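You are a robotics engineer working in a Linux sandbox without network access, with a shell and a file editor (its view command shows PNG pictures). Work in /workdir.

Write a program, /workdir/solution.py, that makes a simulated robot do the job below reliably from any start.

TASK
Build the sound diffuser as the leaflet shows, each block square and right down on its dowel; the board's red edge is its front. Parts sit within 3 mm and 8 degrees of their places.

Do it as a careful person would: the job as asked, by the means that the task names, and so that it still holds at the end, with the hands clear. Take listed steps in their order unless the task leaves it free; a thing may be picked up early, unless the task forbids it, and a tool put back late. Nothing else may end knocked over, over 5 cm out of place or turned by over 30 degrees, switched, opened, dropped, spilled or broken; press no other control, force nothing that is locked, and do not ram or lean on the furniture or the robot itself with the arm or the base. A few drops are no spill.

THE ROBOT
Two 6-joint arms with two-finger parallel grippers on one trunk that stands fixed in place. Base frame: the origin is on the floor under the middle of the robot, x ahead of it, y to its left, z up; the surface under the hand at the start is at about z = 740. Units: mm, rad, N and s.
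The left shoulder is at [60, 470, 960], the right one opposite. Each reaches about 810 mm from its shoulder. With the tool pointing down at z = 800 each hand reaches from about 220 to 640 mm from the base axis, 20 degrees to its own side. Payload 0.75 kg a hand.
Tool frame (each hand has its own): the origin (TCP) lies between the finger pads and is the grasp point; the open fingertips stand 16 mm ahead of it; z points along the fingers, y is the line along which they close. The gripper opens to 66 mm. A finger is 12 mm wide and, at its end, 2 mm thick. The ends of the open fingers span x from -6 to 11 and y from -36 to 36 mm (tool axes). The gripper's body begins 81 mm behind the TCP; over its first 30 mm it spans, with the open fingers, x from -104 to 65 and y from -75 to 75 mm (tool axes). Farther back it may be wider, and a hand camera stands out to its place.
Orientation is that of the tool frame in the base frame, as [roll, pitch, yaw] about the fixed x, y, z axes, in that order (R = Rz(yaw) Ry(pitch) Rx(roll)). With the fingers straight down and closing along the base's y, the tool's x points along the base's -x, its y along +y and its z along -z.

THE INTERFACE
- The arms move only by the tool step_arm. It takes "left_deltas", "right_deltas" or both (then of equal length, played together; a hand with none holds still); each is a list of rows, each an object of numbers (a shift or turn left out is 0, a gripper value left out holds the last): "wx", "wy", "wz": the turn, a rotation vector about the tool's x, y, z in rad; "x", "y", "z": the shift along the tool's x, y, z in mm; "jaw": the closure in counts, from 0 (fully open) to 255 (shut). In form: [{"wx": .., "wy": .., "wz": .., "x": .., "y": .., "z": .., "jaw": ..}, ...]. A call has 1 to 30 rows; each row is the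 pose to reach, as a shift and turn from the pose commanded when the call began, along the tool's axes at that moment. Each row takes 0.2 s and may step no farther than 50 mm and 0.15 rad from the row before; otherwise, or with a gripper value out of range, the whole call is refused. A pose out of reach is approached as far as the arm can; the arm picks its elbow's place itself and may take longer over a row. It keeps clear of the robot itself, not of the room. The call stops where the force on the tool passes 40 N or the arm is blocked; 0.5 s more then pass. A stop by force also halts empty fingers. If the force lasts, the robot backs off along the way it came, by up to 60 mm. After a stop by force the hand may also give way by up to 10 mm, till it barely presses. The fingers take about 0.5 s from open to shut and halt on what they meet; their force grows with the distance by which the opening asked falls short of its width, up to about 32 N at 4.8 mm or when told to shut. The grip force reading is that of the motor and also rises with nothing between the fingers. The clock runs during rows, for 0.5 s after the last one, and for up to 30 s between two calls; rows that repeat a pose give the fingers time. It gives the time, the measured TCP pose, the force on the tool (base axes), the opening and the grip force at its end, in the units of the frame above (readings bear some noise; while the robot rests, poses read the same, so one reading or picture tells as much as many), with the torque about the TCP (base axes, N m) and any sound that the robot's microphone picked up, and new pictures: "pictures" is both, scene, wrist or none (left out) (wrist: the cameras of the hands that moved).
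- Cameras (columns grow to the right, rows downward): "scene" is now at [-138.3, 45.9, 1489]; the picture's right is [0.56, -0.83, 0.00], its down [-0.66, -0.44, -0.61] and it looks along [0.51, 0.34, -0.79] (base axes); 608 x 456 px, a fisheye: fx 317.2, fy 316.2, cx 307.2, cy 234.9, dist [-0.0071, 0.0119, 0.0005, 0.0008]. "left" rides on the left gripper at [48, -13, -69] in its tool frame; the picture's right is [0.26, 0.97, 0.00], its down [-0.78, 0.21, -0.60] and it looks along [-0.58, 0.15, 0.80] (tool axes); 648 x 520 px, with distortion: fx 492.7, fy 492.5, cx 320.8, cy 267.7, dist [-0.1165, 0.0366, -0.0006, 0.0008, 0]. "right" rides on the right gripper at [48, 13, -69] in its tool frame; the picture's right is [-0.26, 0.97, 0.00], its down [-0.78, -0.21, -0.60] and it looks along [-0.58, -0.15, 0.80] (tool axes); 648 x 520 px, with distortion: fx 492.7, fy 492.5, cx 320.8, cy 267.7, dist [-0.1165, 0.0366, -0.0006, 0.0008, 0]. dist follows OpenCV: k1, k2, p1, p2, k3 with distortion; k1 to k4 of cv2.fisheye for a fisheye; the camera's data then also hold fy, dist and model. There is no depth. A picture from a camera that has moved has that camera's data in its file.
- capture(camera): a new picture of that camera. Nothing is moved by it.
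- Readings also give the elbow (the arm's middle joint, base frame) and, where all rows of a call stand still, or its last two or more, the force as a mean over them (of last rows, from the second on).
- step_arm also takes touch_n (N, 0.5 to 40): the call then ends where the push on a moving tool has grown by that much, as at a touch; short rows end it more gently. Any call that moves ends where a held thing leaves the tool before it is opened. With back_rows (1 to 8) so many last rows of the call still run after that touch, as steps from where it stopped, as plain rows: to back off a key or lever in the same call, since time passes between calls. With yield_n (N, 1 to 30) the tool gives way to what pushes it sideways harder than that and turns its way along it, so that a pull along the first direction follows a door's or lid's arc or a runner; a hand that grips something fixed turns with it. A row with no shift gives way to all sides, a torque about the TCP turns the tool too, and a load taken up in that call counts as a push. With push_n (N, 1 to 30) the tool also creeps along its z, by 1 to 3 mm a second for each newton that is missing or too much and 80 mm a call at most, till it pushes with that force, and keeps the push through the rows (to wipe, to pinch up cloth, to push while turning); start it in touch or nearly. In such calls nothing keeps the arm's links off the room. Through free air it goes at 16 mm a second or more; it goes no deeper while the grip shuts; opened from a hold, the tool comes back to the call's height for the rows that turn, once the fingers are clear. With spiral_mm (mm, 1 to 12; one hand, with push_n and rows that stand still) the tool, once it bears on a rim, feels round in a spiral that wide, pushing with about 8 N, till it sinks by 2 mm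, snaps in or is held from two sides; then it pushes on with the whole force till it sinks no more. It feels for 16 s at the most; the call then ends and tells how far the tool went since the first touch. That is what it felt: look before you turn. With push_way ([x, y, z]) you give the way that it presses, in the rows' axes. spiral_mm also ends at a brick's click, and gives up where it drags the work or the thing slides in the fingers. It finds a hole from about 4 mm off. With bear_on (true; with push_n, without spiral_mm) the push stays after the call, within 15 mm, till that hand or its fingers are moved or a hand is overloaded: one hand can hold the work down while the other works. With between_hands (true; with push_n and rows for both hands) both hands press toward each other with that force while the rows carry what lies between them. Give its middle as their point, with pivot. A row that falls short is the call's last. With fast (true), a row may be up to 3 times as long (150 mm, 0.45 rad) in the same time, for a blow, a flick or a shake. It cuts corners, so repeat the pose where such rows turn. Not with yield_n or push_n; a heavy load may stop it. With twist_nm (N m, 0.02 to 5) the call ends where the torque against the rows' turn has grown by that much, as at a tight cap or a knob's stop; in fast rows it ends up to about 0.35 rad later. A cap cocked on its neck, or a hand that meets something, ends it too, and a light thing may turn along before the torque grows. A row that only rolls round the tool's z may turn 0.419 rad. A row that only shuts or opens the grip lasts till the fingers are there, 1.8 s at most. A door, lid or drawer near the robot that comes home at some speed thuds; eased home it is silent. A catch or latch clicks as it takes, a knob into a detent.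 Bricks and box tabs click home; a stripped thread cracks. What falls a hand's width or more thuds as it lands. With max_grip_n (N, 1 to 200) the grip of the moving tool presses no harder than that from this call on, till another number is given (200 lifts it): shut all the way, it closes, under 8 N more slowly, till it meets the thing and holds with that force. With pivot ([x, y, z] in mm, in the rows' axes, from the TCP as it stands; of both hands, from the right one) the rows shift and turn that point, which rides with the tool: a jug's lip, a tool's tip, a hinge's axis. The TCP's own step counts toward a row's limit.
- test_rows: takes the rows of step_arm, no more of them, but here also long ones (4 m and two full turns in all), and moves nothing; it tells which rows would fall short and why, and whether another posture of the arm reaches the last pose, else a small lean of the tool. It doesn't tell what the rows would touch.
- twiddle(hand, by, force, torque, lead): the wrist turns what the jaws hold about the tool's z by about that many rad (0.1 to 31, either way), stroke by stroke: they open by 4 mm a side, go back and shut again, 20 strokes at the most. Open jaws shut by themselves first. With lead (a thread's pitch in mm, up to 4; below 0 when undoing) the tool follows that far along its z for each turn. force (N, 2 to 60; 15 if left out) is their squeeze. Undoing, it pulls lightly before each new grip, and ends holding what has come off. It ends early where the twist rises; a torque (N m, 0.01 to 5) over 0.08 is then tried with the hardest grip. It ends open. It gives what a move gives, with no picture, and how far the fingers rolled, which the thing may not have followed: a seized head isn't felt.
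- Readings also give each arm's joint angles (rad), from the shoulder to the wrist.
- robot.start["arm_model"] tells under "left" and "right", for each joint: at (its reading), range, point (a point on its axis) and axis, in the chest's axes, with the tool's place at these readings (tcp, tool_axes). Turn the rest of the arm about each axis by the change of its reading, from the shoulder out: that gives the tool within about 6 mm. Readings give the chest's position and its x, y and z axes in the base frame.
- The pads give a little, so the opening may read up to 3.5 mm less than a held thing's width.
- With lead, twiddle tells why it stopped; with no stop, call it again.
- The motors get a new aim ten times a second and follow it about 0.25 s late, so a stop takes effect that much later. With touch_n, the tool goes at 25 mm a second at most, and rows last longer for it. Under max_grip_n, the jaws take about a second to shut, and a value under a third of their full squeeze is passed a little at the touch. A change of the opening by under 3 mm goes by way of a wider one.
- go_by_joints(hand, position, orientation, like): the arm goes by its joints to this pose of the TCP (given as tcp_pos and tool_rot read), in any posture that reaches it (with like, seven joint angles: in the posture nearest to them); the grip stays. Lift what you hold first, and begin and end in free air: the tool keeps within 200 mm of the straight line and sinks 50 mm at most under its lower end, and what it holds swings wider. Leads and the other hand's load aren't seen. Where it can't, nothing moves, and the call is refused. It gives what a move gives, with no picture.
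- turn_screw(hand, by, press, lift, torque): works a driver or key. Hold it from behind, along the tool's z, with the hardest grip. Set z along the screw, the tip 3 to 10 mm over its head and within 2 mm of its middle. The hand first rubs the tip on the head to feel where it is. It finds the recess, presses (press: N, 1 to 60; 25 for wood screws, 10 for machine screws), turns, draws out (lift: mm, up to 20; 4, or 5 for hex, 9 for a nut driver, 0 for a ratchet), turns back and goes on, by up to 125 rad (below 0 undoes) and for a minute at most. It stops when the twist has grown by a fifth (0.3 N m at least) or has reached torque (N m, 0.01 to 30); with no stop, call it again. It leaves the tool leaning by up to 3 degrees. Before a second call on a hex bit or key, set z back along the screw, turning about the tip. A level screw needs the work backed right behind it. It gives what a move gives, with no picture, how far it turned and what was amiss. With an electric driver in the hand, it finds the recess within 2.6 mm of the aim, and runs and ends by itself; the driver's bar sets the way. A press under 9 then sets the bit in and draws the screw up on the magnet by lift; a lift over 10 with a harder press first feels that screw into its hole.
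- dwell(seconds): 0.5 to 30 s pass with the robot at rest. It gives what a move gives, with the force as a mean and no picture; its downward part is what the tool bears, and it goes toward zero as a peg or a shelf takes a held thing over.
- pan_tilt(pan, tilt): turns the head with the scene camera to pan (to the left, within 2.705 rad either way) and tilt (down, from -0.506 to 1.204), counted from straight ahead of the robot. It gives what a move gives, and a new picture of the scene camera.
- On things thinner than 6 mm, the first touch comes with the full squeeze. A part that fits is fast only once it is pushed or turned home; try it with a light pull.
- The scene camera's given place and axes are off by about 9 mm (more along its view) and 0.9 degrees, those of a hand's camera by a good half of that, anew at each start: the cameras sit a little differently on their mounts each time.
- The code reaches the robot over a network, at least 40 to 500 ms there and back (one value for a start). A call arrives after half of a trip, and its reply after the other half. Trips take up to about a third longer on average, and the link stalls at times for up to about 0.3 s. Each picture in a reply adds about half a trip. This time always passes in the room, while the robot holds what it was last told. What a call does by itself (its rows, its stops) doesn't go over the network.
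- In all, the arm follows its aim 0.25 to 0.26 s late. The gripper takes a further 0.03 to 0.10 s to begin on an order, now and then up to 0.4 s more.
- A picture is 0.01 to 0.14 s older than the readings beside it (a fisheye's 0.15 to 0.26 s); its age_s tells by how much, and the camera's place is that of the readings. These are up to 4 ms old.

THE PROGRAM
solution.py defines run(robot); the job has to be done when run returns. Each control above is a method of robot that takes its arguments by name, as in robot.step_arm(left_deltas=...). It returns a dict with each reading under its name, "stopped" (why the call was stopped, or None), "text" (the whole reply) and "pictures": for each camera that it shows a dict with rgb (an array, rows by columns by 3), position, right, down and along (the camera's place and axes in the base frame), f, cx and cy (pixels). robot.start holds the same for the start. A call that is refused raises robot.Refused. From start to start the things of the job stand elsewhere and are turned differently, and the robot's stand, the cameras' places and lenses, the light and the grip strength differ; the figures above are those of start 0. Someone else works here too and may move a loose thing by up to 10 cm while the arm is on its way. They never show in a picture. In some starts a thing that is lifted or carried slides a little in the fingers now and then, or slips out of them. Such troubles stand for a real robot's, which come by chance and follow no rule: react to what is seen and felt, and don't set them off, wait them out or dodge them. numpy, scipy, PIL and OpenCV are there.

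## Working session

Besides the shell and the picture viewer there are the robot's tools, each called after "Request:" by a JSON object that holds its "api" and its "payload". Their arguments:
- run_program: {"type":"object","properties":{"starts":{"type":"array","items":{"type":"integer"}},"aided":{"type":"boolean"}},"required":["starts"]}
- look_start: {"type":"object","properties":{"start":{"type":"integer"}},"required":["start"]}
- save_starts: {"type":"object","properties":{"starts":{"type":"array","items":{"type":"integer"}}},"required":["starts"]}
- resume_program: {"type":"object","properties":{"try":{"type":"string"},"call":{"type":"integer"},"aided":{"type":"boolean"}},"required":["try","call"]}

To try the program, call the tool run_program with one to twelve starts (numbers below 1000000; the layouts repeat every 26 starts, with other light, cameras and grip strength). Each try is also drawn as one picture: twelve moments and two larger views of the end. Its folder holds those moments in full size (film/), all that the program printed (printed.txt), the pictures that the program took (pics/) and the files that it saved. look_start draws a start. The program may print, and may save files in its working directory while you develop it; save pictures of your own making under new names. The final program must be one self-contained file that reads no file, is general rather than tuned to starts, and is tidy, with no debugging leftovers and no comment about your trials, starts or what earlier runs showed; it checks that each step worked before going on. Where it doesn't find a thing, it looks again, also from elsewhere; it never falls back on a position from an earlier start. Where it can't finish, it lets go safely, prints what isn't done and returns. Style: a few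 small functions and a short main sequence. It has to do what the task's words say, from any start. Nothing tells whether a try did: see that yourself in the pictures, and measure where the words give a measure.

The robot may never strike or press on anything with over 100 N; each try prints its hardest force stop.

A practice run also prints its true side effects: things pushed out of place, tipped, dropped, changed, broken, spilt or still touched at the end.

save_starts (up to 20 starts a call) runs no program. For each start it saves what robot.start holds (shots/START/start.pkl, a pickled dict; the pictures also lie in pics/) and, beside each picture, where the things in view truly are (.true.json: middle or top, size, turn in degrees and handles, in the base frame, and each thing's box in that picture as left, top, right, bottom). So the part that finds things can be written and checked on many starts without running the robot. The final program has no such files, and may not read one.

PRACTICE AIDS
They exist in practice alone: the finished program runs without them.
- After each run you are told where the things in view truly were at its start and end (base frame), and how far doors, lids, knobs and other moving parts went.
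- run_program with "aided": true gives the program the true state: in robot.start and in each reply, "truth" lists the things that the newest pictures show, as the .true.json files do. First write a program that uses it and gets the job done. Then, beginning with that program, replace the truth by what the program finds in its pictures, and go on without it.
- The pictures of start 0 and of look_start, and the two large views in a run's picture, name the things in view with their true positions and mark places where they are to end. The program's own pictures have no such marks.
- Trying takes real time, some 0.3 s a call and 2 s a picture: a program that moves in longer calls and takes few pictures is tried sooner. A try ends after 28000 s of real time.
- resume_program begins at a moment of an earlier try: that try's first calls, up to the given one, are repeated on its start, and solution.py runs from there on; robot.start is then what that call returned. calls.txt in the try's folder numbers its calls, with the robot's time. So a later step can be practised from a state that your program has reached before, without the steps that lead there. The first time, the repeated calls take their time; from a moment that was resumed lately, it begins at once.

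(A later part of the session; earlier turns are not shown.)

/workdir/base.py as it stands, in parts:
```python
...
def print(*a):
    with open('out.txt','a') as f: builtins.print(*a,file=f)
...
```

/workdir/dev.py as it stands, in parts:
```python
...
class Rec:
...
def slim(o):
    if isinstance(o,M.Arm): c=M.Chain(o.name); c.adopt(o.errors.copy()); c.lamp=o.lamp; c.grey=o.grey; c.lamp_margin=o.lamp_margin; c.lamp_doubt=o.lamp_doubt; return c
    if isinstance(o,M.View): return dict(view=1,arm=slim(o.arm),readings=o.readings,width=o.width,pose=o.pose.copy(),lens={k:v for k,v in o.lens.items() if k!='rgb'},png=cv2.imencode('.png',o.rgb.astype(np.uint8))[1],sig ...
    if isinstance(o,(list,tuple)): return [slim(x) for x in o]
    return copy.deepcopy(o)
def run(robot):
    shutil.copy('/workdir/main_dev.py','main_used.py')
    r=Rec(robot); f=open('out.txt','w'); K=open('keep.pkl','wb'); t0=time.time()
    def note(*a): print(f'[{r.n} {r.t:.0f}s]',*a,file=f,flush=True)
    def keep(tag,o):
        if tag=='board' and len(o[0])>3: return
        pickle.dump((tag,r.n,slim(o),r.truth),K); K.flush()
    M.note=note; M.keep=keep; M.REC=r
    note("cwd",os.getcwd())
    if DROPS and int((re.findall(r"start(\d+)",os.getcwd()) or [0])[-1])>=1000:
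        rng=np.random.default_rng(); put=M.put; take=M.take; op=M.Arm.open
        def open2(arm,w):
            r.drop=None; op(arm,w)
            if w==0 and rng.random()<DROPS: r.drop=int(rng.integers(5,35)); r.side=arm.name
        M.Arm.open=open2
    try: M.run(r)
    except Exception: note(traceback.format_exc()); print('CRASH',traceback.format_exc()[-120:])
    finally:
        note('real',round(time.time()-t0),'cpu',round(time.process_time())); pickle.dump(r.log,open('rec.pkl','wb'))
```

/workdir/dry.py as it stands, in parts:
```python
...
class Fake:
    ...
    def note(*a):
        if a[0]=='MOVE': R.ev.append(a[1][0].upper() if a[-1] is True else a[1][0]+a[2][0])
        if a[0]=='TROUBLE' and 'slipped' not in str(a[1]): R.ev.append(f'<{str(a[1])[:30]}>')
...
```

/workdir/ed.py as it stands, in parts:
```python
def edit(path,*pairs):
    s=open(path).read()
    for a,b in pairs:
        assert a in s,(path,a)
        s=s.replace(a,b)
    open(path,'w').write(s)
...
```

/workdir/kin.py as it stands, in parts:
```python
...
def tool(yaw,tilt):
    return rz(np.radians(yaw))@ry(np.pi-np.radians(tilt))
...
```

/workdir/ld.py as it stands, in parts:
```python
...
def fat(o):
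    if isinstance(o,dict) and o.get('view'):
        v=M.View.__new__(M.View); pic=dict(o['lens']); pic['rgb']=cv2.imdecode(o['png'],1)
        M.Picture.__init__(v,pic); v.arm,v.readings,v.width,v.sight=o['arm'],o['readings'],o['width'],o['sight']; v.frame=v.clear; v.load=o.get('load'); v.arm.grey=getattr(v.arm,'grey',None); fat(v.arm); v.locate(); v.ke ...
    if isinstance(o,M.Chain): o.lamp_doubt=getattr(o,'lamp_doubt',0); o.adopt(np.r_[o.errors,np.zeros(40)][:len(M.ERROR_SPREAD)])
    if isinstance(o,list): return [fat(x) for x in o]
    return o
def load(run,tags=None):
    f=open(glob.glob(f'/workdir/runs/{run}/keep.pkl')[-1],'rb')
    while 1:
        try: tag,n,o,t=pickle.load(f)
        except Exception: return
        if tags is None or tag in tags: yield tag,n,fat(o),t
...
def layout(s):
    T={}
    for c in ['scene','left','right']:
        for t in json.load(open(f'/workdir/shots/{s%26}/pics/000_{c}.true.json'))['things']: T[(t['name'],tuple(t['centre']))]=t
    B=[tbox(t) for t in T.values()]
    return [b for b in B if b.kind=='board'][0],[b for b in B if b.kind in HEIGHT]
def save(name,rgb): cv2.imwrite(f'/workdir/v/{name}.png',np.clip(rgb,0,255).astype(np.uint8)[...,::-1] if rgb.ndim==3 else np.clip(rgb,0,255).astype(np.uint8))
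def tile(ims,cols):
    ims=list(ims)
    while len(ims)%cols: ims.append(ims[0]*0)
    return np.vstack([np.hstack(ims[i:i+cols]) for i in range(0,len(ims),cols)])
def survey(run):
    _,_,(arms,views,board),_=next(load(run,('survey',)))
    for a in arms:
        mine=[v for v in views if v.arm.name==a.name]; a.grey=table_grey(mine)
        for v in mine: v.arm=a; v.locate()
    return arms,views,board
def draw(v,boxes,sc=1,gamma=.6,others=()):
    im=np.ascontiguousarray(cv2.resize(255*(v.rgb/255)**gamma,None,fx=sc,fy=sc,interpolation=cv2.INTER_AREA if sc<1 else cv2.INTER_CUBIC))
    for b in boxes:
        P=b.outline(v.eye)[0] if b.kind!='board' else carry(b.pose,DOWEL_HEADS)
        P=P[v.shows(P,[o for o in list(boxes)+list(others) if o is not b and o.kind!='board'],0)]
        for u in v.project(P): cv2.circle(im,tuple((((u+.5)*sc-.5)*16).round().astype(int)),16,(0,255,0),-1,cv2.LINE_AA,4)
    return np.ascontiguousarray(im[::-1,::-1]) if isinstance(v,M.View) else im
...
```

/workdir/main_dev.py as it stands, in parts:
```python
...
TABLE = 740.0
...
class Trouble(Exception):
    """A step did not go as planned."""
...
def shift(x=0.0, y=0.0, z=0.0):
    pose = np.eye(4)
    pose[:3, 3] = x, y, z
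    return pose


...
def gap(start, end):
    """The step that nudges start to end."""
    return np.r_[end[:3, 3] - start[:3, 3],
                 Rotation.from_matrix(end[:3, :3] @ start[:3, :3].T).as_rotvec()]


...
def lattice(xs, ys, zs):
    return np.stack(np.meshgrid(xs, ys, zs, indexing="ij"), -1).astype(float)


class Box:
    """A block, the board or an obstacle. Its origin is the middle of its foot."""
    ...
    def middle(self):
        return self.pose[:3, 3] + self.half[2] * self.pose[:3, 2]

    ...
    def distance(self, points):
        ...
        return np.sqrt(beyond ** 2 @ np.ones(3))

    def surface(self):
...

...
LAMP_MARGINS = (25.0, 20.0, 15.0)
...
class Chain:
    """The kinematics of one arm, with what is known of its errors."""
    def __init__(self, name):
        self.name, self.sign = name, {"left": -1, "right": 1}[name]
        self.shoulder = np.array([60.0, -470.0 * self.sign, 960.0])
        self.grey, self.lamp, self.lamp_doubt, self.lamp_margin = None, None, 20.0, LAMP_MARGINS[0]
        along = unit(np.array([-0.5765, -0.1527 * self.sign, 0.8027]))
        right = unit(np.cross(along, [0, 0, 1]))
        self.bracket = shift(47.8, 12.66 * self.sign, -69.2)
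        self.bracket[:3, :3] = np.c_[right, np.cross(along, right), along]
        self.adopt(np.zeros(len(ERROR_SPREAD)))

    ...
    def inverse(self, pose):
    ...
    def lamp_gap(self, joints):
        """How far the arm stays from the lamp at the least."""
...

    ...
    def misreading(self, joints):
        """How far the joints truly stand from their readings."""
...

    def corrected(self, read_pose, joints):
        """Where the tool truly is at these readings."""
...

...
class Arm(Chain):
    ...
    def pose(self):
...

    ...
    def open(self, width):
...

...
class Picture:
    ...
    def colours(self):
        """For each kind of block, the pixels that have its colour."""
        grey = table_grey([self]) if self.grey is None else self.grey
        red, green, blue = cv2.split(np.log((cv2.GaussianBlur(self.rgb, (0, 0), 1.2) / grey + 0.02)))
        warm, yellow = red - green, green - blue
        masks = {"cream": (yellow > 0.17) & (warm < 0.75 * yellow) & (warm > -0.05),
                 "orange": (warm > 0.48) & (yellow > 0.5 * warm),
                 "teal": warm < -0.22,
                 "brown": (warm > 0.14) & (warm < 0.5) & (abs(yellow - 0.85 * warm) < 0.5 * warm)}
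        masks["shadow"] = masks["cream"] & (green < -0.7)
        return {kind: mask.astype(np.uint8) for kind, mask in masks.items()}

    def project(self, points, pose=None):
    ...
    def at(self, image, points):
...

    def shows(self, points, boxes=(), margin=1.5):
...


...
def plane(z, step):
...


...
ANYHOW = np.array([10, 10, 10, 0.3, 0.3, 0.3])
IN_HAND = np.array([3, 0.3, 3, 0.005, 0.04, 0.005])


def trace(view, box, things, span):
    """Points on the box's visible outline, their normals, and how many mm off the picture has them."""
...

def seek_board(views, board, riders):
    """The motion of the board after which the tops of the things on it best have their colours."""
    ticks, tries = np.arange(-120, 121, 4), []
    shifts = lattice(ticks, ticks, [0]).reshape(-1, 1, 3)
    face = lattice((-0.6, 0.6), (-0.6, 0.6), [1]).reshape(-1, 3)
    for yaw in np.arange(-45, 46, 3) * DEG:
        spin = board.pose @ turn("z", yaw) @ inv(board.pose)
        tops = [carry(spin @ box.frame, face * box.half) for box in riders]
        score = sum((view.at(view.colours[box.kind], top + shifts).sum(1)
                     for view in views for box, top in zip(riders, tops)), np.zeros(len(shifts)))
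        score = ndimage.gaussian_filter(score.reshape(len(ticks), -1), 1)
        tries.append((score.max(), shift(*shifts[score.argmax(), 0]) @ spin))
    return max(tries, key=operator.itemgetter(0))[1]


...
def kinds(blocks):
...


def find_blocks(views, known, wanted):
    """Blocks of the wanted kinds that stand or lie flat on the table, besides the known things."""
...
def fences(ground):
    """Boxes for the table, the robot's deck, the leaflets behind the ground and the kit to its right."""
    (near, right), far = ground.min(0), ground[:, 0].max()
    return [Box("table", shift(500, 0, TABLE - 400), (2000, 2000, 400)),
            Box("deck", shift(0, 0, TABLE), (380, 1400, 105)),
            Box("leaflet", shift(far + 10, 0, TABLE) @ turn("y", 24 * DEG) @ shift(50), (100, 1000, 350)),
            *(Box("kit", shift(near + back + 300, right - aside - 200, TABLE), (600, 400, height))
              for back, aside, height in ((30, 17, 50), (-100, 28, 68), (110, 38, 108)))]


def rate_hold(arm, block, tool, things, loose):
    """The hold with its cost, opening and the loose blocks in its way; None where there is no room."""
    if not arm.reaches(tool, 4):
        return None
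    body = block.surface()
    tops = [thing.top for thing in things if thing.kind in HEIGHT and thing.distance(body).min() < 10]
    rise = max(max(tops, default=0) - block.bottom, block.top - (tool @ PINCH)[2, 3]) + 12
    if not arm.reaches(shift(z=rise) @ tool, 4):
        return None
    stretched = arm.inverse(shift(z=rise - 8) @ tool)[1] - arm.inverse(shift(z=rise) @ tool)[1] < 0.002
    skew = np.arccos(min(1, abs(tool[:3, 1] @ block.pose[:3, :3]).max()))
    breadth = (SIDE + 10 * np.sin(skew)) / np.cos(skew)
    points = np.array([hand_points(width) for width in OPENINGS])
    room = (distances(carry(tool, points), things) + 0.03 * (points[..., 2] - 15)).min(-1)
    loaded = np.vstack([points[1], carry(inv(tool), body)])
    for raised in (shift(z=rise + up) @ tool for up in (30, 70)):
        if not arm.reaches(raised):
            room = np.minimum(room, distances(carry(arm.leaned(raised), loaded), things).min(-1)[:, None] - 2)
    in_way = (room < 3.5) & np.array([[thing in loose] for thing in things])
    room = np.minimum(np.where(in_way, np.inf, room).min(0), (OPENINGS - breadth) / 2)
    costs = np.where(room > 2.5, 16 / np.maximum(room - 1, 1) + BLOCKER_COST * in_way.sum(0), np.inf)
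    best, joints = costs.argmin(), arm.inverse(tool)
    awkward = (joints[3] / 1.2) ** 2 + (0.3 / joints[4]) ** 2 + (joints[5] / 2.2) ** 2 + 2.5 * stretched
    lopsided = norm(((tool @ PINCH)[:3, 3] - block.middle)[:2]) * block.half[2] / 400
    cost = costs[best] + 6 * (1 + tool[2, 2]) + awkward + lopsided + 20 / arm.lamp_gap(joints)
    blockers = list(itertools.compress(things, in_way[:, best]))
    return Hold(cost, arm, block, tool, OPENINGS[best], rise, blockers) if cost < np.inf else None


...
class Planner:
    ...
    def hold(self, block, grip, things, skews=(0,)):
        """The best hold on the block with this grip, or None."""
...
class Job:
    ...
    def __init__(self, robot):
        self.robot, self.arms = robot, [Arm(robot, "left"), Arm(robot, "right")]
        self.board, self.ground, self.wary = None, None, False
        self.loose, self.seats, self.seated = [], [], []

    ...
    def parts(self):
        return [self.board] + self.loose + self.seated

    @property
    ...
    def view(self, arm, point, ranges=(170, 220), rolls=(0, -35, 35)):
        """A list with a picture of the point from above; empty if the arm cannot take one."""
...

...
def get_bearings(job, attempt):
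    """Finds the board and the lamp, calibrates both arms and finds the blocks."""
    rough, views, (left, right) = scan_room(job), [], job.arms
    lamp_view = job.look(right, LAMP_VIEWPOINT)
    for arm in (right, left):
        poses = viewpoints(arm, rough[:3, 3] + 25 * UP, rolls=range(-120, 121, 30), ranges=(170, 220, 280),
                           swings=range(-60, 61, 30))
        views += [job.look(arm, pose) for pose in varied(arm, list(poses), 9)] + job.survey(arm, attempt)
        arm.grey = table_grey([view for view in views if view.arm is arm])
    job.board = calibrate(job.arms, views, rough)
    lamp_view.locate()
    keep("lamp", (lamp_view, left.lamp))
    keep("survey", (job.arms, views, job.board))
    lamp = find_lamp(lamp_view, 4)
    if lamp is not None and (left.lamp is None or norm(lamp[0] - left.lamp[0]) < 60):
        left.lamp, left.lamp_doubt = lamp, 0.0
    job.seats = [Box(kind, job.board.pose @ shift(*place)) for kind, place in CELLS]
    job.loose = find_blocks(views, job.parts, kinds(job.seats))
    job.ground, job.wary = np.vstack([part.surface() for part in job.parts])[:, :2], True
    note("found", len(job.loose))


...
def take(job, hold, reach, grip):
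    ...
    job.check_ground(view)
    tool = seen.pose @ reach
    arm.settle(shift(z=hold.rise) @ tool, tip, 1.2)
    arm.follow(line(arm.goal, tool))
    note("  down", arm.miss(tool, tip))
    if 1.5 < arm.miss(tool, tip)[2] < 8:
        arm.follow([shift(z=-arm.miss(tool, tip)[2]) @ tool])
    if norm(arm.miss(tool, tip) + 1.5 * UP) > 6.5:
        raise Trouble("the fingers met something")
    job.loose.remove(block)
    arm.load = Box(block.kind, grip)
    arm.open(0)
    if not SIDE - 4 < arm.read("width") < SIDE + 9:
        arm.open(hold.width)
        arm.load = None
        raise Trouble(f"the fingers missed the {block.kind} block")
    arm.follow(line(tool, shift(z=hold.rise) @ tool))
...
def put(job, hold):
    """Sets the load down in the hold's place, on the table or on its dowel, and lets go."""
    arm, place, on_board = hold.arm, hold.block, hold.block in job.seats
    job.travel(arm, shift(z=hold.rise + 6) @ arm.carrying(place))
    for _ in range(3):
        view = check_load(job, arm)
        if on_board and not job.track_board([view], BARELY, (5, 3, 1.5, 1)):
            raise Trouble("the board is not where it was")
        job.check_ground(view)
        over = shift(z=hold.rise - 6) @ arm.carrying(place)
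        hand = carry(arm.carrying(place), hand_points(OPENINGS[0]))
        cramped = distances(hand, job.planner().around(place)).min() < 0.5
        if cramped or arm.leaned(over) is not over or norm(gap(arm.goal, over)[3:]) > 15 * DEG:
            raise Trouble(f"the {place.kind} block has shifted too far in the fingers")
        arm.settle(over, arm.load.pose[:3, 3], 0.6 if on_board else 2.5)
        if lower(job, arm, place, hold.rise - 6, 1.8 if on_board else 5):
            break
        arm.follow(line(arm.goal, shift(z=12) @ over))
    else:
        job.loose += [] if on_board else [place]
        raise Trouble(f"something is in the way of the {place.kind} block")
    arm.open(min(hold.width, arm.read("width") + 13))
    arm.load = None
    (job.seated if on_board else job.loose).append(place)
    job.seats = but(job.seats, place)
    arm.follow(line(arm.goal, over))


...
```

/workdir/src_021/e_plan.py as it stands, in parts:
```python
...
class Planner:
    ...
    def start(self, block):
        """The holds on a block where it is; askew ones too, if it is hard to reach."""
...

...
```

View /workdir/v/h1048b.png

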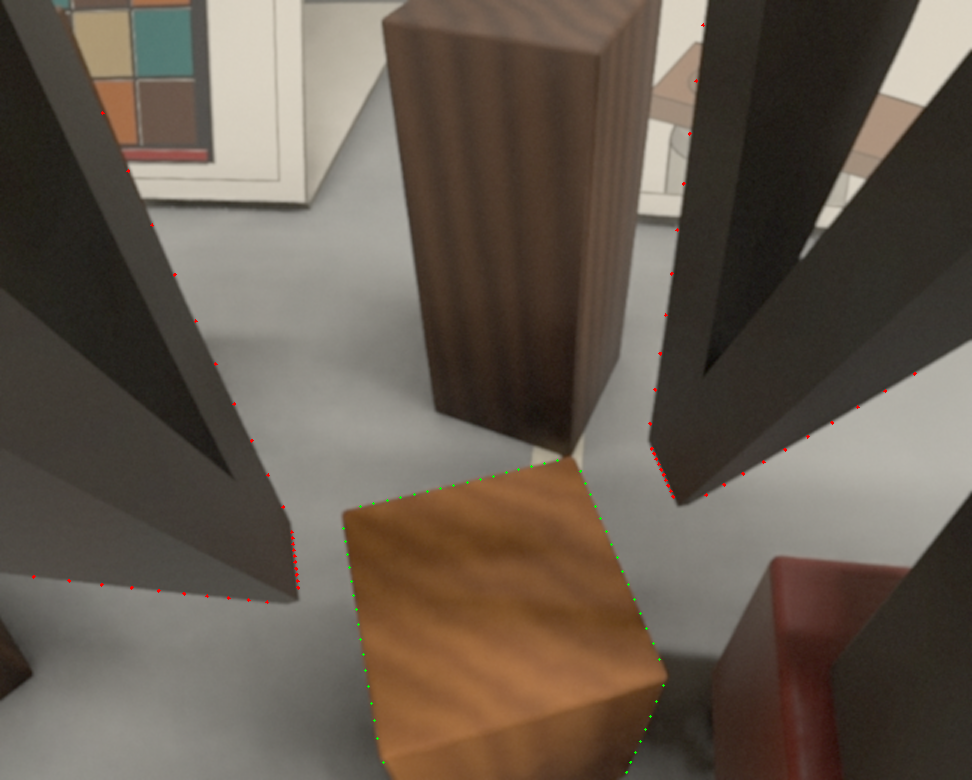

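```bash
cd /workdir && cat > /tmp/q.py <<'E'
from ld import *
np.set_printoptions(precision=3)
L=pickle.load(open('runs/028_start1048/rec.pkl','rb'))
c=Chain('right')
for i in (486,487,600,601,715,716):
    k,kw,r=L[i]; print(i+1,np.delete(r['right_joint angles'],2),r['right_tcp_pos'],r['right_ft_force'],r['right_torque'])
    print('   rows',np.array([[x.get(a,0) for a in ('x','y','z','wx','wy','wz')] for x in kw['right_deltas']])[-1])
for tag,n,o,t in load('028_start1048',('hover',)):
    if n==486:
        v=o[0]; tool=v.arm.corrected(*v.readings)
        for dz in (-9,-20,-36):
            q=v.arm.inverse(shift(z=dz)@tool); print(dz,q-v.arm.misreading(q))
        break
ims=[]
for tag,n,o,t in load('028_start1048',('stock',)):
    vs=[v for v in o[0] if v.arm.name=='right']
    ims=[draw(v,[],0.6) for v in vs[6:12]]
    break
save('h1048c',tile(ims,3))
E
OMP_NUM_THREADS=1 python3 - < /tmp/q.py; ls runs/028_start1048/film
```

```text
487 [ 0.613  0.972  0.819 -0.03   1.218  0.227] [554.7, -128.7, 816.5] [-6.4, -3.7, 1.0] [-0.07, -0.04, 0.0]
   rows [ 1.293  2.654  5.916 -0.002  0.    -0.007]
488 [ 0.613  0.988  0.826 -0.033  1.168  0.22 ] [559.3, -125.9, 805.9] [-0.7, -2.1, 11.8] [-0.6, 0.41, 0.1]
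   rows [ 3.552 -0.532 26.627  0.    -0.     0.   ]
601 [ 0.611  0.974  0.815 -0.024  1.22   0.222] [555.0, -129.0, 816.3] [-8.3, -6.1, 0.2] [0.09, -0.14, 0.03]
   rows [ 0.988  2.771  6.126 -0.002  0.    -0.007]
602 [ 0.611  0.993  0.819 -0.03   1.168  0.22 ] [560.7, -125.9, 805.1] [3.0, 1.6, 10.1] [-0.47, 0.37, 0.06]
   rows [ 3.551 -0.533 26.627  0.    -0.     0.   ]
716 [ 0.611  0.969  0.815 -0.021  1.22   0.218] [555.3, -128.7, 819.0] [1.3, -0.3, 0.9] [-0.17, 0.13, 0.02]
   rows [ 0.914  2.614  6.117 -0.002  0.    -0.007]
717 [ 0.611  0.99   0.827 -0.028  1.159  0.213] [560.9, -126.0, 805.0] [7.4, 5.3, 14.2] [-0.8, 0.44, 0.09]
   rows [ 3.551 -0.533 26.627  0.    -0.     0.   ]
-9 [ 0.611  0.969  0.821 -0.023  1.217  0.225]
-20 [ 0.611  0.983  0.831 -0.023  1.193  0.226]
-36 [ 0.611  1.006  0.841 -0.023  1.16   0.227]
00_0s.png
01_82s.png
02_139s.png
03_309s.png
04_482s.png
05_852s.png
06_1051s.png
07_1449s.png
08_1788s.png
09_2451s.png
10_2870s.png
11_3239s.png
```

View /workdir/v/h1048c.png

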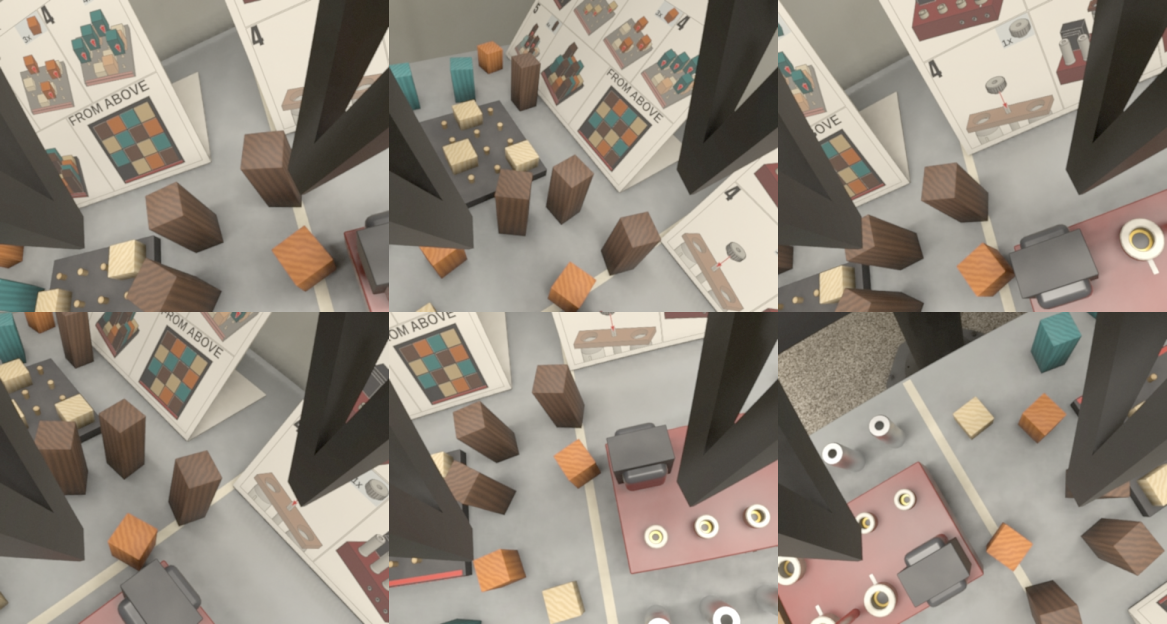

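```bash
cd /workdir; cat > /tmp/q.py <<'E'
from ld import *
import re
board,B=layout(8)
print([(b.kind,b.middle[:2].round().tolist()) for b in B])
seen={}
for d in sorted(glob.glob('runs/02[2-8]*'))+sorted(glob.glob('runs/018*')):
    s=int(re.findall(r'start(\d+)',d)[0])%26
    if s not in seen and glob.glob(d+'/keep.pkl'): seen[s]=d[5:]
print(sorted(seen))
ims=[];out={}
for s,run in sorted(seen.items()):
    try: arms,views,board=survey(run)
    except Exception as e: print(s,e); continue
    st=next(load(run,('state','stock','pre')),None)
    ground=st[2][-1]
    vs=[v for v in views if v.arm.name=='right']
    out[s]=(run,ground)
    grid=lattice(np.arange(760,240,-2),np.arange(0,-300,-2),[790])[:,:,0]
    w=np.array([v.shows(grid) for v in vs]); c=np.array([v.at(v.rgb,grid)/v.grey*150 for v in vs]); c[~w]=np.nan
    im=np.nan_to_num(np.nanmedian(c,0))
    for f,col in zip(fences(ground)[3:],((0,255,0),(0,0,255),(255,255,0))):
        d=f.distance(grid-[0,0,20]); im[(d>0)&(d<=2)]=col
    im=np.ascontiguousarray(im); cv2.putText(im,str(s),(3,14),0,.5,(0,0,0),1)
    ims.append(im)
pickle.dump(out,open('grounds.pkl','wb'))
save('kit',tile(ims,9))
E
OMP_NUM_THREADS=1 python3 -W ignore - < /tmp/q.py
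```

```text
[('cream', [387.0, 257.0]), ('cream', [373.0, -28.0]), ('cream', [394.0, -93.0]), ('cream', [363.0, 336.0]), ('teal', [347.0, 167.0]), ('teal', [366.0, 49.0]), ('orange', [443.0, -15.0]), ('teal', [472.0, 289.0]), ('teal', [573.0, 273.0]), ('brown', [540.0, -10.0]), ('orange', [458.0, -113.0]), ('orange', [653.0, 344.0]), ('brown', [666.0, 211.0]), ('brown', [613.0, -25.0]), ('brown', [638.0, -129.0])]
[0, 1, 2, 3, 4, 5, 6, 7, 8, 9, 10, 12, 13, 14, 15, 16, 17, 18, 19, 20, 21, 22, 24, 25]
```

View /workdir/v/kit.png

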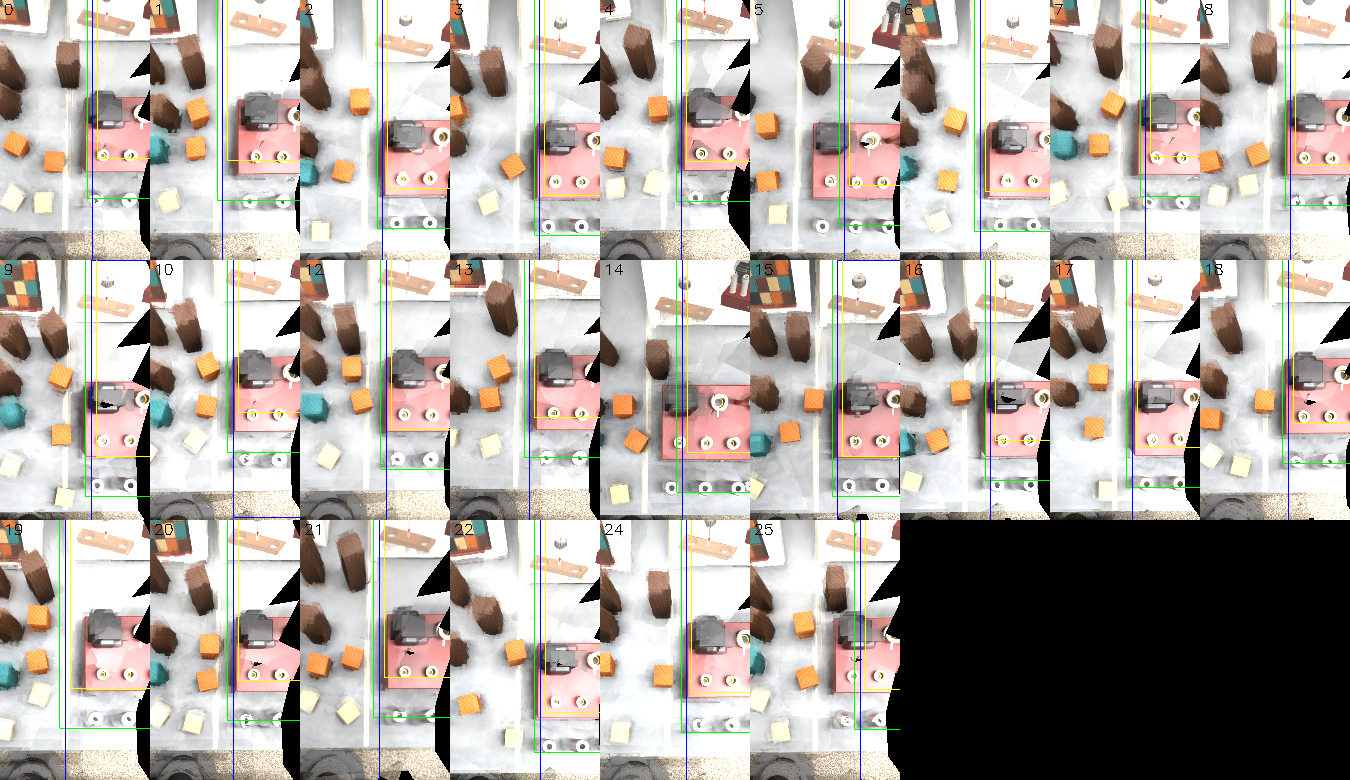

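```bash
cd /workdir && cp -r src src_028 && cat ed.py && cat > /tmp/q.py <<'E'
from ed import edit
edit('src/c_view.py',('''        masks["shadow"] = masks["cream"] & (green < -0.7)
''','''        masks["shadow"] = masks["cream"] & (green < -0.7)
        masks["red"] = (warm > 0.22) & (abs(yellow) < 0.3 * warm)
'''))
edit('src/d_find.py',('''def seek_board(''','''def find_kit(views):
    """Boxes round the amplifier next door, its transformer and its valves, placed by its red top."""
    grid = plane(TABLE + 50, 2)
    votes = sum(view.at(view.colours["red"] & view.clear, grid) - 0.5 * view.shows(grid) for view in views)
    labels, _ = ndimage.label(ndimage.binary_opening(votes > 0.5, np.ones((4, 4))))
    sizes = np.bincount(labels.ravel(), labels.ravel() > 0)
    top = grid[labels == sizes.argmax()]
    corner = shift(top[:, 0].min(), top[:, 1].max(), TABLE)
    note("kit", corner[:2, 3], sizes.max())
    return [Box("kit", corner @ shift(back, -150), (depth, 300, height))
            for back, depth, height in KIT if sizes.max() > 500]


def seek_board('''),('''IN_HAND = np.array([3, 0.3, 3, 0.005, 0.04, 0.005])
''','''IN_HAND = np.array([3, 0.3, 3, 0.005, 0.04, 0.005])
# The amplifier kit's parts: how far their middles lie behind its front, their depth and their height.
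KIT = ((75, 154, 52), (117, 74, 108), (-55, 44, 70))
'''))
E
python3 - < /tmp/q.py; cat src/*.py > main_dev.py; cat > /tmp/q.py <<'E'
from ld import *
M.note=print
G=pickle.load(open('grounds.pkl','rb')); ims=[]; K={}; big=[]
for s,(run,ground) in G.items():
    arms,views,board=survey(run)
    vs=[v for v in views if v.arm.name=='right']
    print(s,end=' '); kit=find_kit(views); K[s]=kit
    x0,y0=kit[0].pose[:2,3]-[75,-150]
    row=[]
    for z in (740,790,805,845):
        grid=lattice(x0+np.arange(330,-110,-1),y0+np.arange(80,-100,-1),[z])[:,:,0]
        w=np.array([v.shows(grid) for v in vs]); c=np.array([v.at(v.rgb,grid)/v.grey*120 for v in vs]); c[~w]=np.nan
        row.append(np.nan_to_num(np.nanmedian(c,0)))
    ims.append(np.hstack(row))
pickle.dump(K,open('kits.pkl','wb')); pickle.dump(ims,open('/tmp/kitims.pkl','wb'))
out=[]
for im in (np.mean(ims,0),np.percentile(ims,8,axis=0)):
    im=np.ascontiguousarray(cv2.resize(im,None,fx=1.5,fy=1.5)[:]).astype(np.float32)
    for k in range(4):
        for b,d,h in KIT: cv2.rectangle(im,(int((k*180+80)*1.5),int((330-b-d/2)*1.5)),(int((k*180+179)*1.5),int((330-b+d/2)*1.5)),(0,255,0),1)
    out.append(im)
save('kit',np.vstack(out))
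E
OMP_NUM_THREADS=1 python3 -W ignore - < /tmp/q.py
```

```text
def edit(path,*pairs):
    s=open(path).read()
    for a,b in pairs:
        assert a in s,(path,a)
        s=s.replace(a,b)
    open(path,'w').write(s)
def between(path,a,b,new):
    s=open(path).read(); i=s.index(a); j=s.index(b,i) if b else len(s); open(path,'w').write(s[:i]+new+s[j:])
0 kit [ 418. -162.] 2355.0
1 kit [ 412. -168.] 2024.0
2 kit [ 370. -162.] 2183.0
3 kit [ 366. -168.] 2051.0
4 kit [ 420. -164.] 2125.0
5 kit [ 364. -124.] 3095.0
6 kit [ 368. -170.] 1992.0
7 kit [ 412. -168.] 1982.0
8 kit [ 412. -166.] 2082.0
9 kit [ 368. -162.] 1798.0
10 kit [ 418. -162.] 2108.0
12 kit [ 418. -166.] 2140.0
13 kit [ 422. -170.] 1966.0
14 kit [ 362. -122.] 3259.0
15 kit [ 366. -164.] 2226.0
16 kit [ 368. -160.] 2207.0
17 kit [ 370. -160.] 2017.0
18 kit [ 414. -164.] 2027.0
19 kit [ 420. -162.] 2146.0
20 kit [ 418. -162.] 2176.0
21 kit [ 424. -164.] 2068.0
22 kit [ 366. -168.] 2132.0
24 kit [ 406. -168.] 2123.0
25 kit [ 416. -164.] 2152.0
```

View /workdir/v/kit.png

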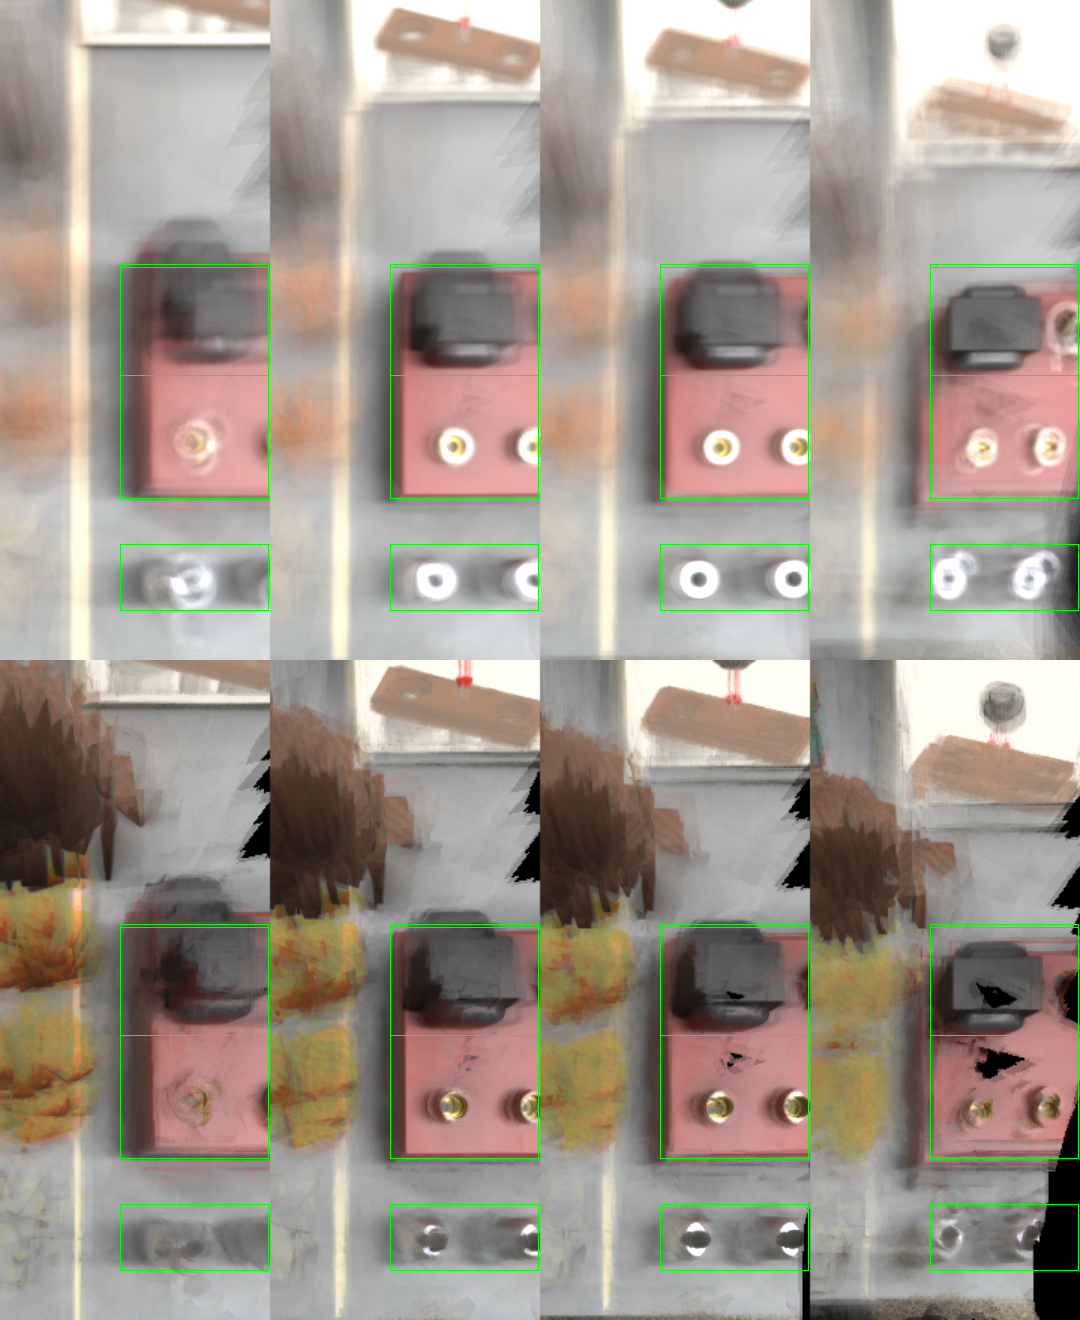

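```bash
cd /workdir && cat > /tmp/q.py <<'E'
from ed import edit
edit('src/d_find.py',('KIT = ((75, 154, 52), (117, 74, 108), (-55, 44, 70))','KIT = ((75, 154, 52), (112, 64, 108), (-57, 40, 70))'),
 ('corner @ shift(back, -150)','corner @ shift(back, -156)'))
edit('src/e_plan.py',('''    """Boxes for the table, the robot's deck, the leaflets behind the ground and the kit to its right."""
    (near, right), far = ground.min(0), ground[:, 0].max()
''','''    """Boxes for the table, the robot's deck and the leaflets behind the ground."""
    far = ground[:, 0].max()
'''),('''(100, 1000, 350)),
            *(Box("kit", shift(near + back + 300, right - aside - 200, TABLE), (600, 400, height))
              for back, aside, height in ((30, 17, 50), (-100, 28, 68), (110, 38, 108)))]
''','''(100, 1000, 350))]
'''),('''    cost = costs[best] + 6 * (1 + tool[2, 2]) + awkward + lopsided + 20 / arm.lamp_gap(joints)
''','''    shy = sum(12 * np.exp(-norm(gap(tool, bump) / np.repeat([30, 0.6], 3)) ** 2) for bump in arm.bumps)
    cost = costs[best] + 6 * (1 + tool[2, 2]) + awkward + lopsided + shy + 20 / arm.lamp_gap(joints)
'''))
edit('src/b_arm.py',('''        self.grey, self.lamp, self.lamp_doubt, self.lamp_margin = None, None, 20.0, LAMP_MARGINS[0]
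''','''        self.grey, self.bumps = None, []
        self.lamp, self.lamp_doubt, self.lamp_margin = None, 20.0, LAMP_MARGINS[0]
'''))
edit('src/f_job.py',('self.loose, self.seats, self.seated = [], [], []','self.loose, self.seats, self.seated, self.kit = [], [], [], []'),
 ('return [self.board] + self.loose + self.seated\n','return [self.board] + self.loose + self.seated + self.kit\n'),
 ('''    job.loose = find_blocks(views, job.parts, kinds(job.seats))
    job.ground, job.wary = np.vstack([part.surface() for part in job.parts])[:, :2], True
''','''    job.kit = find_kit(views)
    job.loose = find_blocks(views, job.parts, kinds(job.seats))
    job.ground, job.wary = np.vstack([part.surface() for part in [job.board] + job.loose])[:, :2], True
'''),
 ('''        raise Trouble("the fingers met something")''','''        arm.bumps.append(tool)
        raise Trouble("the fingers met something")'''),
 ('''        job.loose += [] if on_board else [place]
''','''        arm.bumps.append(hold.tool)
        job.loose += [] if on_board else [place]
'''),('calibrates both arms and finds the blocks."""','calibrates both arms and finds the other things."""'))
edit('dev.py',('c.lamp_doubt=o.lamp_doubt;','c.lamp_doubt=o.lamp_doubt; c.bumps=list(o.bumps);'))
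edit('ld.py',("o.lamp_doubt=getattr(o,'lamp_doubt',0);","o.lamp_doubt=getattr(o,'lamp_doubt',0); o.bumps=getattr(o,'bumps',[]);"))
E
python3 - < /tmp/q.py; cat src/*.py > main_dev.py; cat simplan.py dry.py
```

```text
from ld import *
import time
LP=pickle.load(open('lamps.pkl','rb')); L0=pickle.load(open('lamp115.pkl','rb'))
def scatter(b,others,ground,rng):
    while 1:
        p=rng.uniform(ground.min(0)-10,ground.max(0)+10); ly=rng.random()<.7; x=resting(b.kind,*p,rng.uniform(0,7),ly)
        if not ly and rng.random()<.3: x.pose=x.frame@turn('x',np.pi)@shift(z=-x.half[2])
        if inset(ground,x.middle)>-10 and distances(carry(x.frame,lattice(*[np.linspace(-1,1,7)]*3).reshape(-1,3)*x.half),others+fences(ground)[1:]).min()>2: return x
def shove(b,others,ground,rng):
    for _ in range(200):
        x=Box(b.kind,nudge(b.pose,np.r_[rng.uniform(-75,75,2),0,0,0,rng.uniform(-.5,.5)]))
        if inset(ground,x.middle)>-10 and distances(x.surface(),others).min()>8: return x
    return b
def play(s,arms,board,B,seats,seated,ground,drops,rng):
    out=[]; when=rng.integers(0,15)
    while seats and len(out)<60:
        if len(out)==when and s>=26: i=rng.integers(len(B)); B[i]=shove(B[i],B[:i]+B[i+1:]+[board],ground,rng)
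        P=Planner(arms,B+[board]+seated+[Dowel(x) for x in seats],B,ground)
        for arms[0].lamp_margin in LAMP_MARGINS:
            mv=next(filter(None,P.moves(seats)),None)
            if mv: break
            out.append('m')
        if not mv: break
        a,b=mv; B.remove(a.block); sk=np.arccos(min(1,abs(a.tool[:3,1]@a.block.pose[:3,:3]).max()))/DEG; ins=b.block in seats; k=a.block.kind[0]
        if rng.random()<drops: x=scatter(a.block,B+[board],ground,rng); B.append(x); out.append(f'DROP{k}({x.middle[0]:.0f},{x.middle[1]:.0f},{x.pose[2,2]:.0f})'); continue
        t=round(np.arccos(min(1,-b.tool[2,2]))/DEG)
        out.append((k.upper() if ins else k+a.arm.name[0])+(f'{t}' if t>30 else '')+'_'*(not b.block.upright)+(f's{sk:.0f}' if abs(sk)>1 else '')+(f'({a.cost:.0f},{b.cost:.0f})' if max(a.cost,b.cost)>11.5 else ''))
        if ins: seats.remove(b.block); seated.append(b.block)
        else: B.append(b.block)
    if seats: out.append('FAIL'); pickle.dump([arms,board,B,seats,seated,ground],open(f'/tmp/st{s}.pkl','wb'))
    return f'n{len(out)} '+' '.join(out)
def sim(s,drops=0):
    board,B=layout(s); arms=[Chain('left'),Chain('right')]; arms[0].lamp=pickle.load(open('lamps3.pkl','rb'))[s%26]; arms[0].lamp_doubt=0; t=time.time(); r=np.random.default_rng(s)
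    if s>=26:
        arms[0].lamp[:,:2]+=r.normal(0,7,2); m=nudge(board.pose,r.normal(0,[4,4,0,0,0,.01]))@inv(board.pose)
        for a in arms: a.adopt(r.normal(0,.6*ERROR_SPREAD))
        for b in B+[board]: b.pose=m@b.pose
    ground=np.vstack([b.surface() for b in B+[board]])[:,:2]
    o=play(s,arms,board,B,[Box(k,board.pose@shift(*p)) for k,p in CELLS],[],ground,drops,r)
    return f'{s} {time.time()-t:.0f}s '+o
if __name__=='__main__':
    import multiprocessing as mp
    for r in mp.Pool(2).imap(functools.partial(sim,drops=float(sys.argv[1])),[int(a) for a in sys.argv[2:] if int(a)%26!=23]): print(r,flush=True)
"""kinematic dry run with perfect vision"""
from ld import *
import time,traceback
LP=pickle.load(open('lamps.pkl','rb')); L0=pickle.load(open('lamp115.pkl','rb'))
S0=pickle.load(open('shots/0/start.pkl','rb'))
RANGE={n:np.delete(np.array(S0['arm_model'][n]['range']),2,0) for n in ('left','right')}
class Fake:
    class Refused(Exception): pass
    def __init__(s,start,lamp,world,rng,drops):
        s.c={n:Chain(n) for n in ('left','right')}; s.c['left'].lamp=lamp[:len(lamp)//3]; s.c['left'].lamp_doubt=0; s.world=world; s.rng=rng; s.drops=drops; s.drop=None
        s.q={n:np.delete(np.array(start[n+'_joint angles']),2) for n in s.c}; s.w={n:66. for n in s.c}; s.held={}; s.t=0; s.worst={}; s.start=s.reply(); s.ev=[]
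    def reply(s):
        r=dict(stopped=None,text='',time=s.t)
        for n,c in s.c.items():
            P=c.forward(s.q[n]); r.update({n+'_tcp_pos':P[:3,3],n+'_tool_rot':Rotation.from_matrix(P[:3,:3]).as_euler('xyz'),n+'_joint angles':np.insert(s.q[n],2,0),n+'_width':s.w[n],n+'_ft_force':[0,0,0]})
        return r
    def low(s,k,v):
        if v<s.worst.get(k,(1e9,))[0]: s.worst[k]=(round(float(v),2),[f.name for f in traceback.extract_stack() if 'main_dev' in f.filename][1:-2],len(s.ev))
    def go(s,n,P):
        c=s.c[n]; s.low('reach',605.9-norm(c.wrist(P))); q=c.inverse(P); s.low('jump',-abs(q-s.q[n]).max()); s.q[n]=q; s.t+=.2
        s.low('range',min((q-RANGE[n][:,0]).min(),(RANGE[n][:,1]-q).min())); s.low('lamp',c.lamp_gap(q) if s.t>10 else 99)
        H=carry(P,hand_points(float(max(46,round(s.w[n]))))); b=s.held.get(n,(None,))[0]; oth=[x for x in s.world if x is not b]
        s.low('hand',min(distances(H,oth).min(),H[:,2].min()-740)); s.low('fence',distances(H,s.fences).min())
        if b:
            b.pose=P@s.held[n][1]; core=carry(b.frame,lattice(*[np.linspace(-1,1,5)]*3).reshape(-1,3)*(b.half-3)); s.low('load',min(distances(core,oth).min(),core[:,2].min()-740)); s.low('over',inset(s.ground,b.middle))
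        A=[np.vstack([carry(s.c[m].links(s.q[m])[k],x.reshape(-1,3)) for k,x in BALLS.items()]+[s.c[m].forward(s.q[m])[:3,3]]) for m in s.c]; s.low('arms',cdist(*A).min()-42)
    def step_arm(s,**kw):
        (k,rows),=kw.items(); n=k[:-7]; P0=s.c[n].forward(s.q[n]); assert len(rows)<=30; s.t+=.9
        for r in rows:
            P=P0@nudge(np.eye(4),[r[x] for x in 'x y z wx wy wz'.split()]); s.go(n,P)
            if 'jaw' in r:
                s.w[n]=np.interp(r['jaw'],(0,60,110,255),(66,50,38,0))
                if r['jaw']==255:
                    b=min(s.world[1:],key=lambda b:b.distance((P@PINCH)[:3,3])); s.w[n]=37.
                    if n not in s.held: s.drop=s.rng.integers(5,40) if s.rng.random()<s.drops else None
                    s.held[n]=(b,inv(P)@b.pose)
                else: s.held.pop(n,0)
            elif n in s.held and s.drop is not None:
                s.drop-=1
                if s.drop<0:
                    b=s.held.pop(n)[0]; s.w[n]=0; s.drop=None
                    while 1:
                        p=s.rng.uniform(s.ground.min(0),s.ground.max(0)); ly=s.rng.random()<.7; x=resting(b.kind,*p,s.rng.uniform(0,7),ly)
                        if not ly and s.rng.random()<.5: x.pose=x.frame@turn('x',np.pi)@shift(z=-x.half[2])
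                        if inset(s.ground,x.middle)>0 and distances(carry(x.frame,lattice(*[np.linspace(-1,1,7)]*3).reshape(-1,3)*x.half),[o for o in s.world if o is not b]).min()>3: break
                    b.pose=x.pose; s.ev.append(f'DROP({b.middle[0]:.0f},{b.middle[1]:.0f},{b.pose[2,2]:.0f})')
        return s.reply()
    def go_by_joints(s,hand,position,orientation,like):
        for q in np.linspace(s.q[hand],np.delete(like,2),20): s.go(hand,s.c[hand].forward(q))
        return s.reply()
    def dwell(s,seconds): s.t+=1; return s.reply()
    def capture(s,camera): s.t+=.5; return S0
def sim(s,drops=0):
    board,B=layout(s); rng=np.random.default_rng(s); lamp=pickle.load(open('lamps3.pkl','rb'))[s%26]; t=time.time()
    if s>=26:
        lamp[:,:2]+=rng.normal(0,7,2); m=nudge(board.pose,rng.normal(0,[4,4,0,0,0,.01]))@inv(board.pose)
        for b in B+[board]: b.pose=m@b.pose
    R=Fake(pickle.load(open(f'shots/{s%26}/start.pkl','rb')),lamp,[board]+B,rng,drops); R.ground=np.vstack([b.surface() for b in R.world])[:,:2]; R.fences=fences(R.ground)[1:3]
    M.FRICTION=M.FRICTION*0; M.DROOP=M.DROOP*0
    def scan(job): job.arms[0].lamp=lamp+np.r_[rng.normal(0,10,2),0]; return board.pose
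    M.scan_room=scan; M.find_lamp=lambda *a:lamp; M.table_grey=lambda v:np.ones(3); M.calibrate=lambda *a:copy.copy(board); M.fit=lambda *a,**k:np.ones(50,bool); M.is_reversed=lambda *a:False
    M.Job.check_ground=lambda *a:None; M.find_blocks=lambda v,k,w:[copy.copy(b) for b in B if b.bottom<750]
    def note(*a):
        if a[0]=='MOVE': R.ev.append(a[1][0].upper() if a[-1] is True else a[1][0]+a[2][0])
        if a[0]=='TROUBLE' and 'slipped' not in str(a[1]): R.ev.append(f'<{str(a[1])[:30]}>')
    M.note=note; M.print=lambda *a:None
    try: M.run(R)
    except Exception: R.ev.append(traceback.format_exc()[-600:])
    ok=all(min(norm(b.pose[:3,3]-carry(board.pose,p)) for b in B if b.kind==k and b.upright)<1 for k,p in CELLS)
    lim=dict(reach=1,jump=-.45,range=.01,lamp=19,hand=1,fence=1,load=2,over=-5,arms=40)
    return f"{s} {'ok' if ok else 'FAIL'} {R.t:.0f}s cpu{time.time()-t:.0f} "+' '.join(R.ev if drops or not ok else [e for e in R.ev if len(e)>2]+[f'n{len(R.ev)}'])+' '+str({k:v for k,v in R.worst.items() if v[0]<lim[k]})
if __name__=='__main__':
    import multiprocessing as mp
    for r in mp.Pool(2).imap(functools.partial(sim,drops=float(sys.argv[1])),[int(a) for a in sys.argv[2:] if int(a)%26!=23]): print(r,flush=True)
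```

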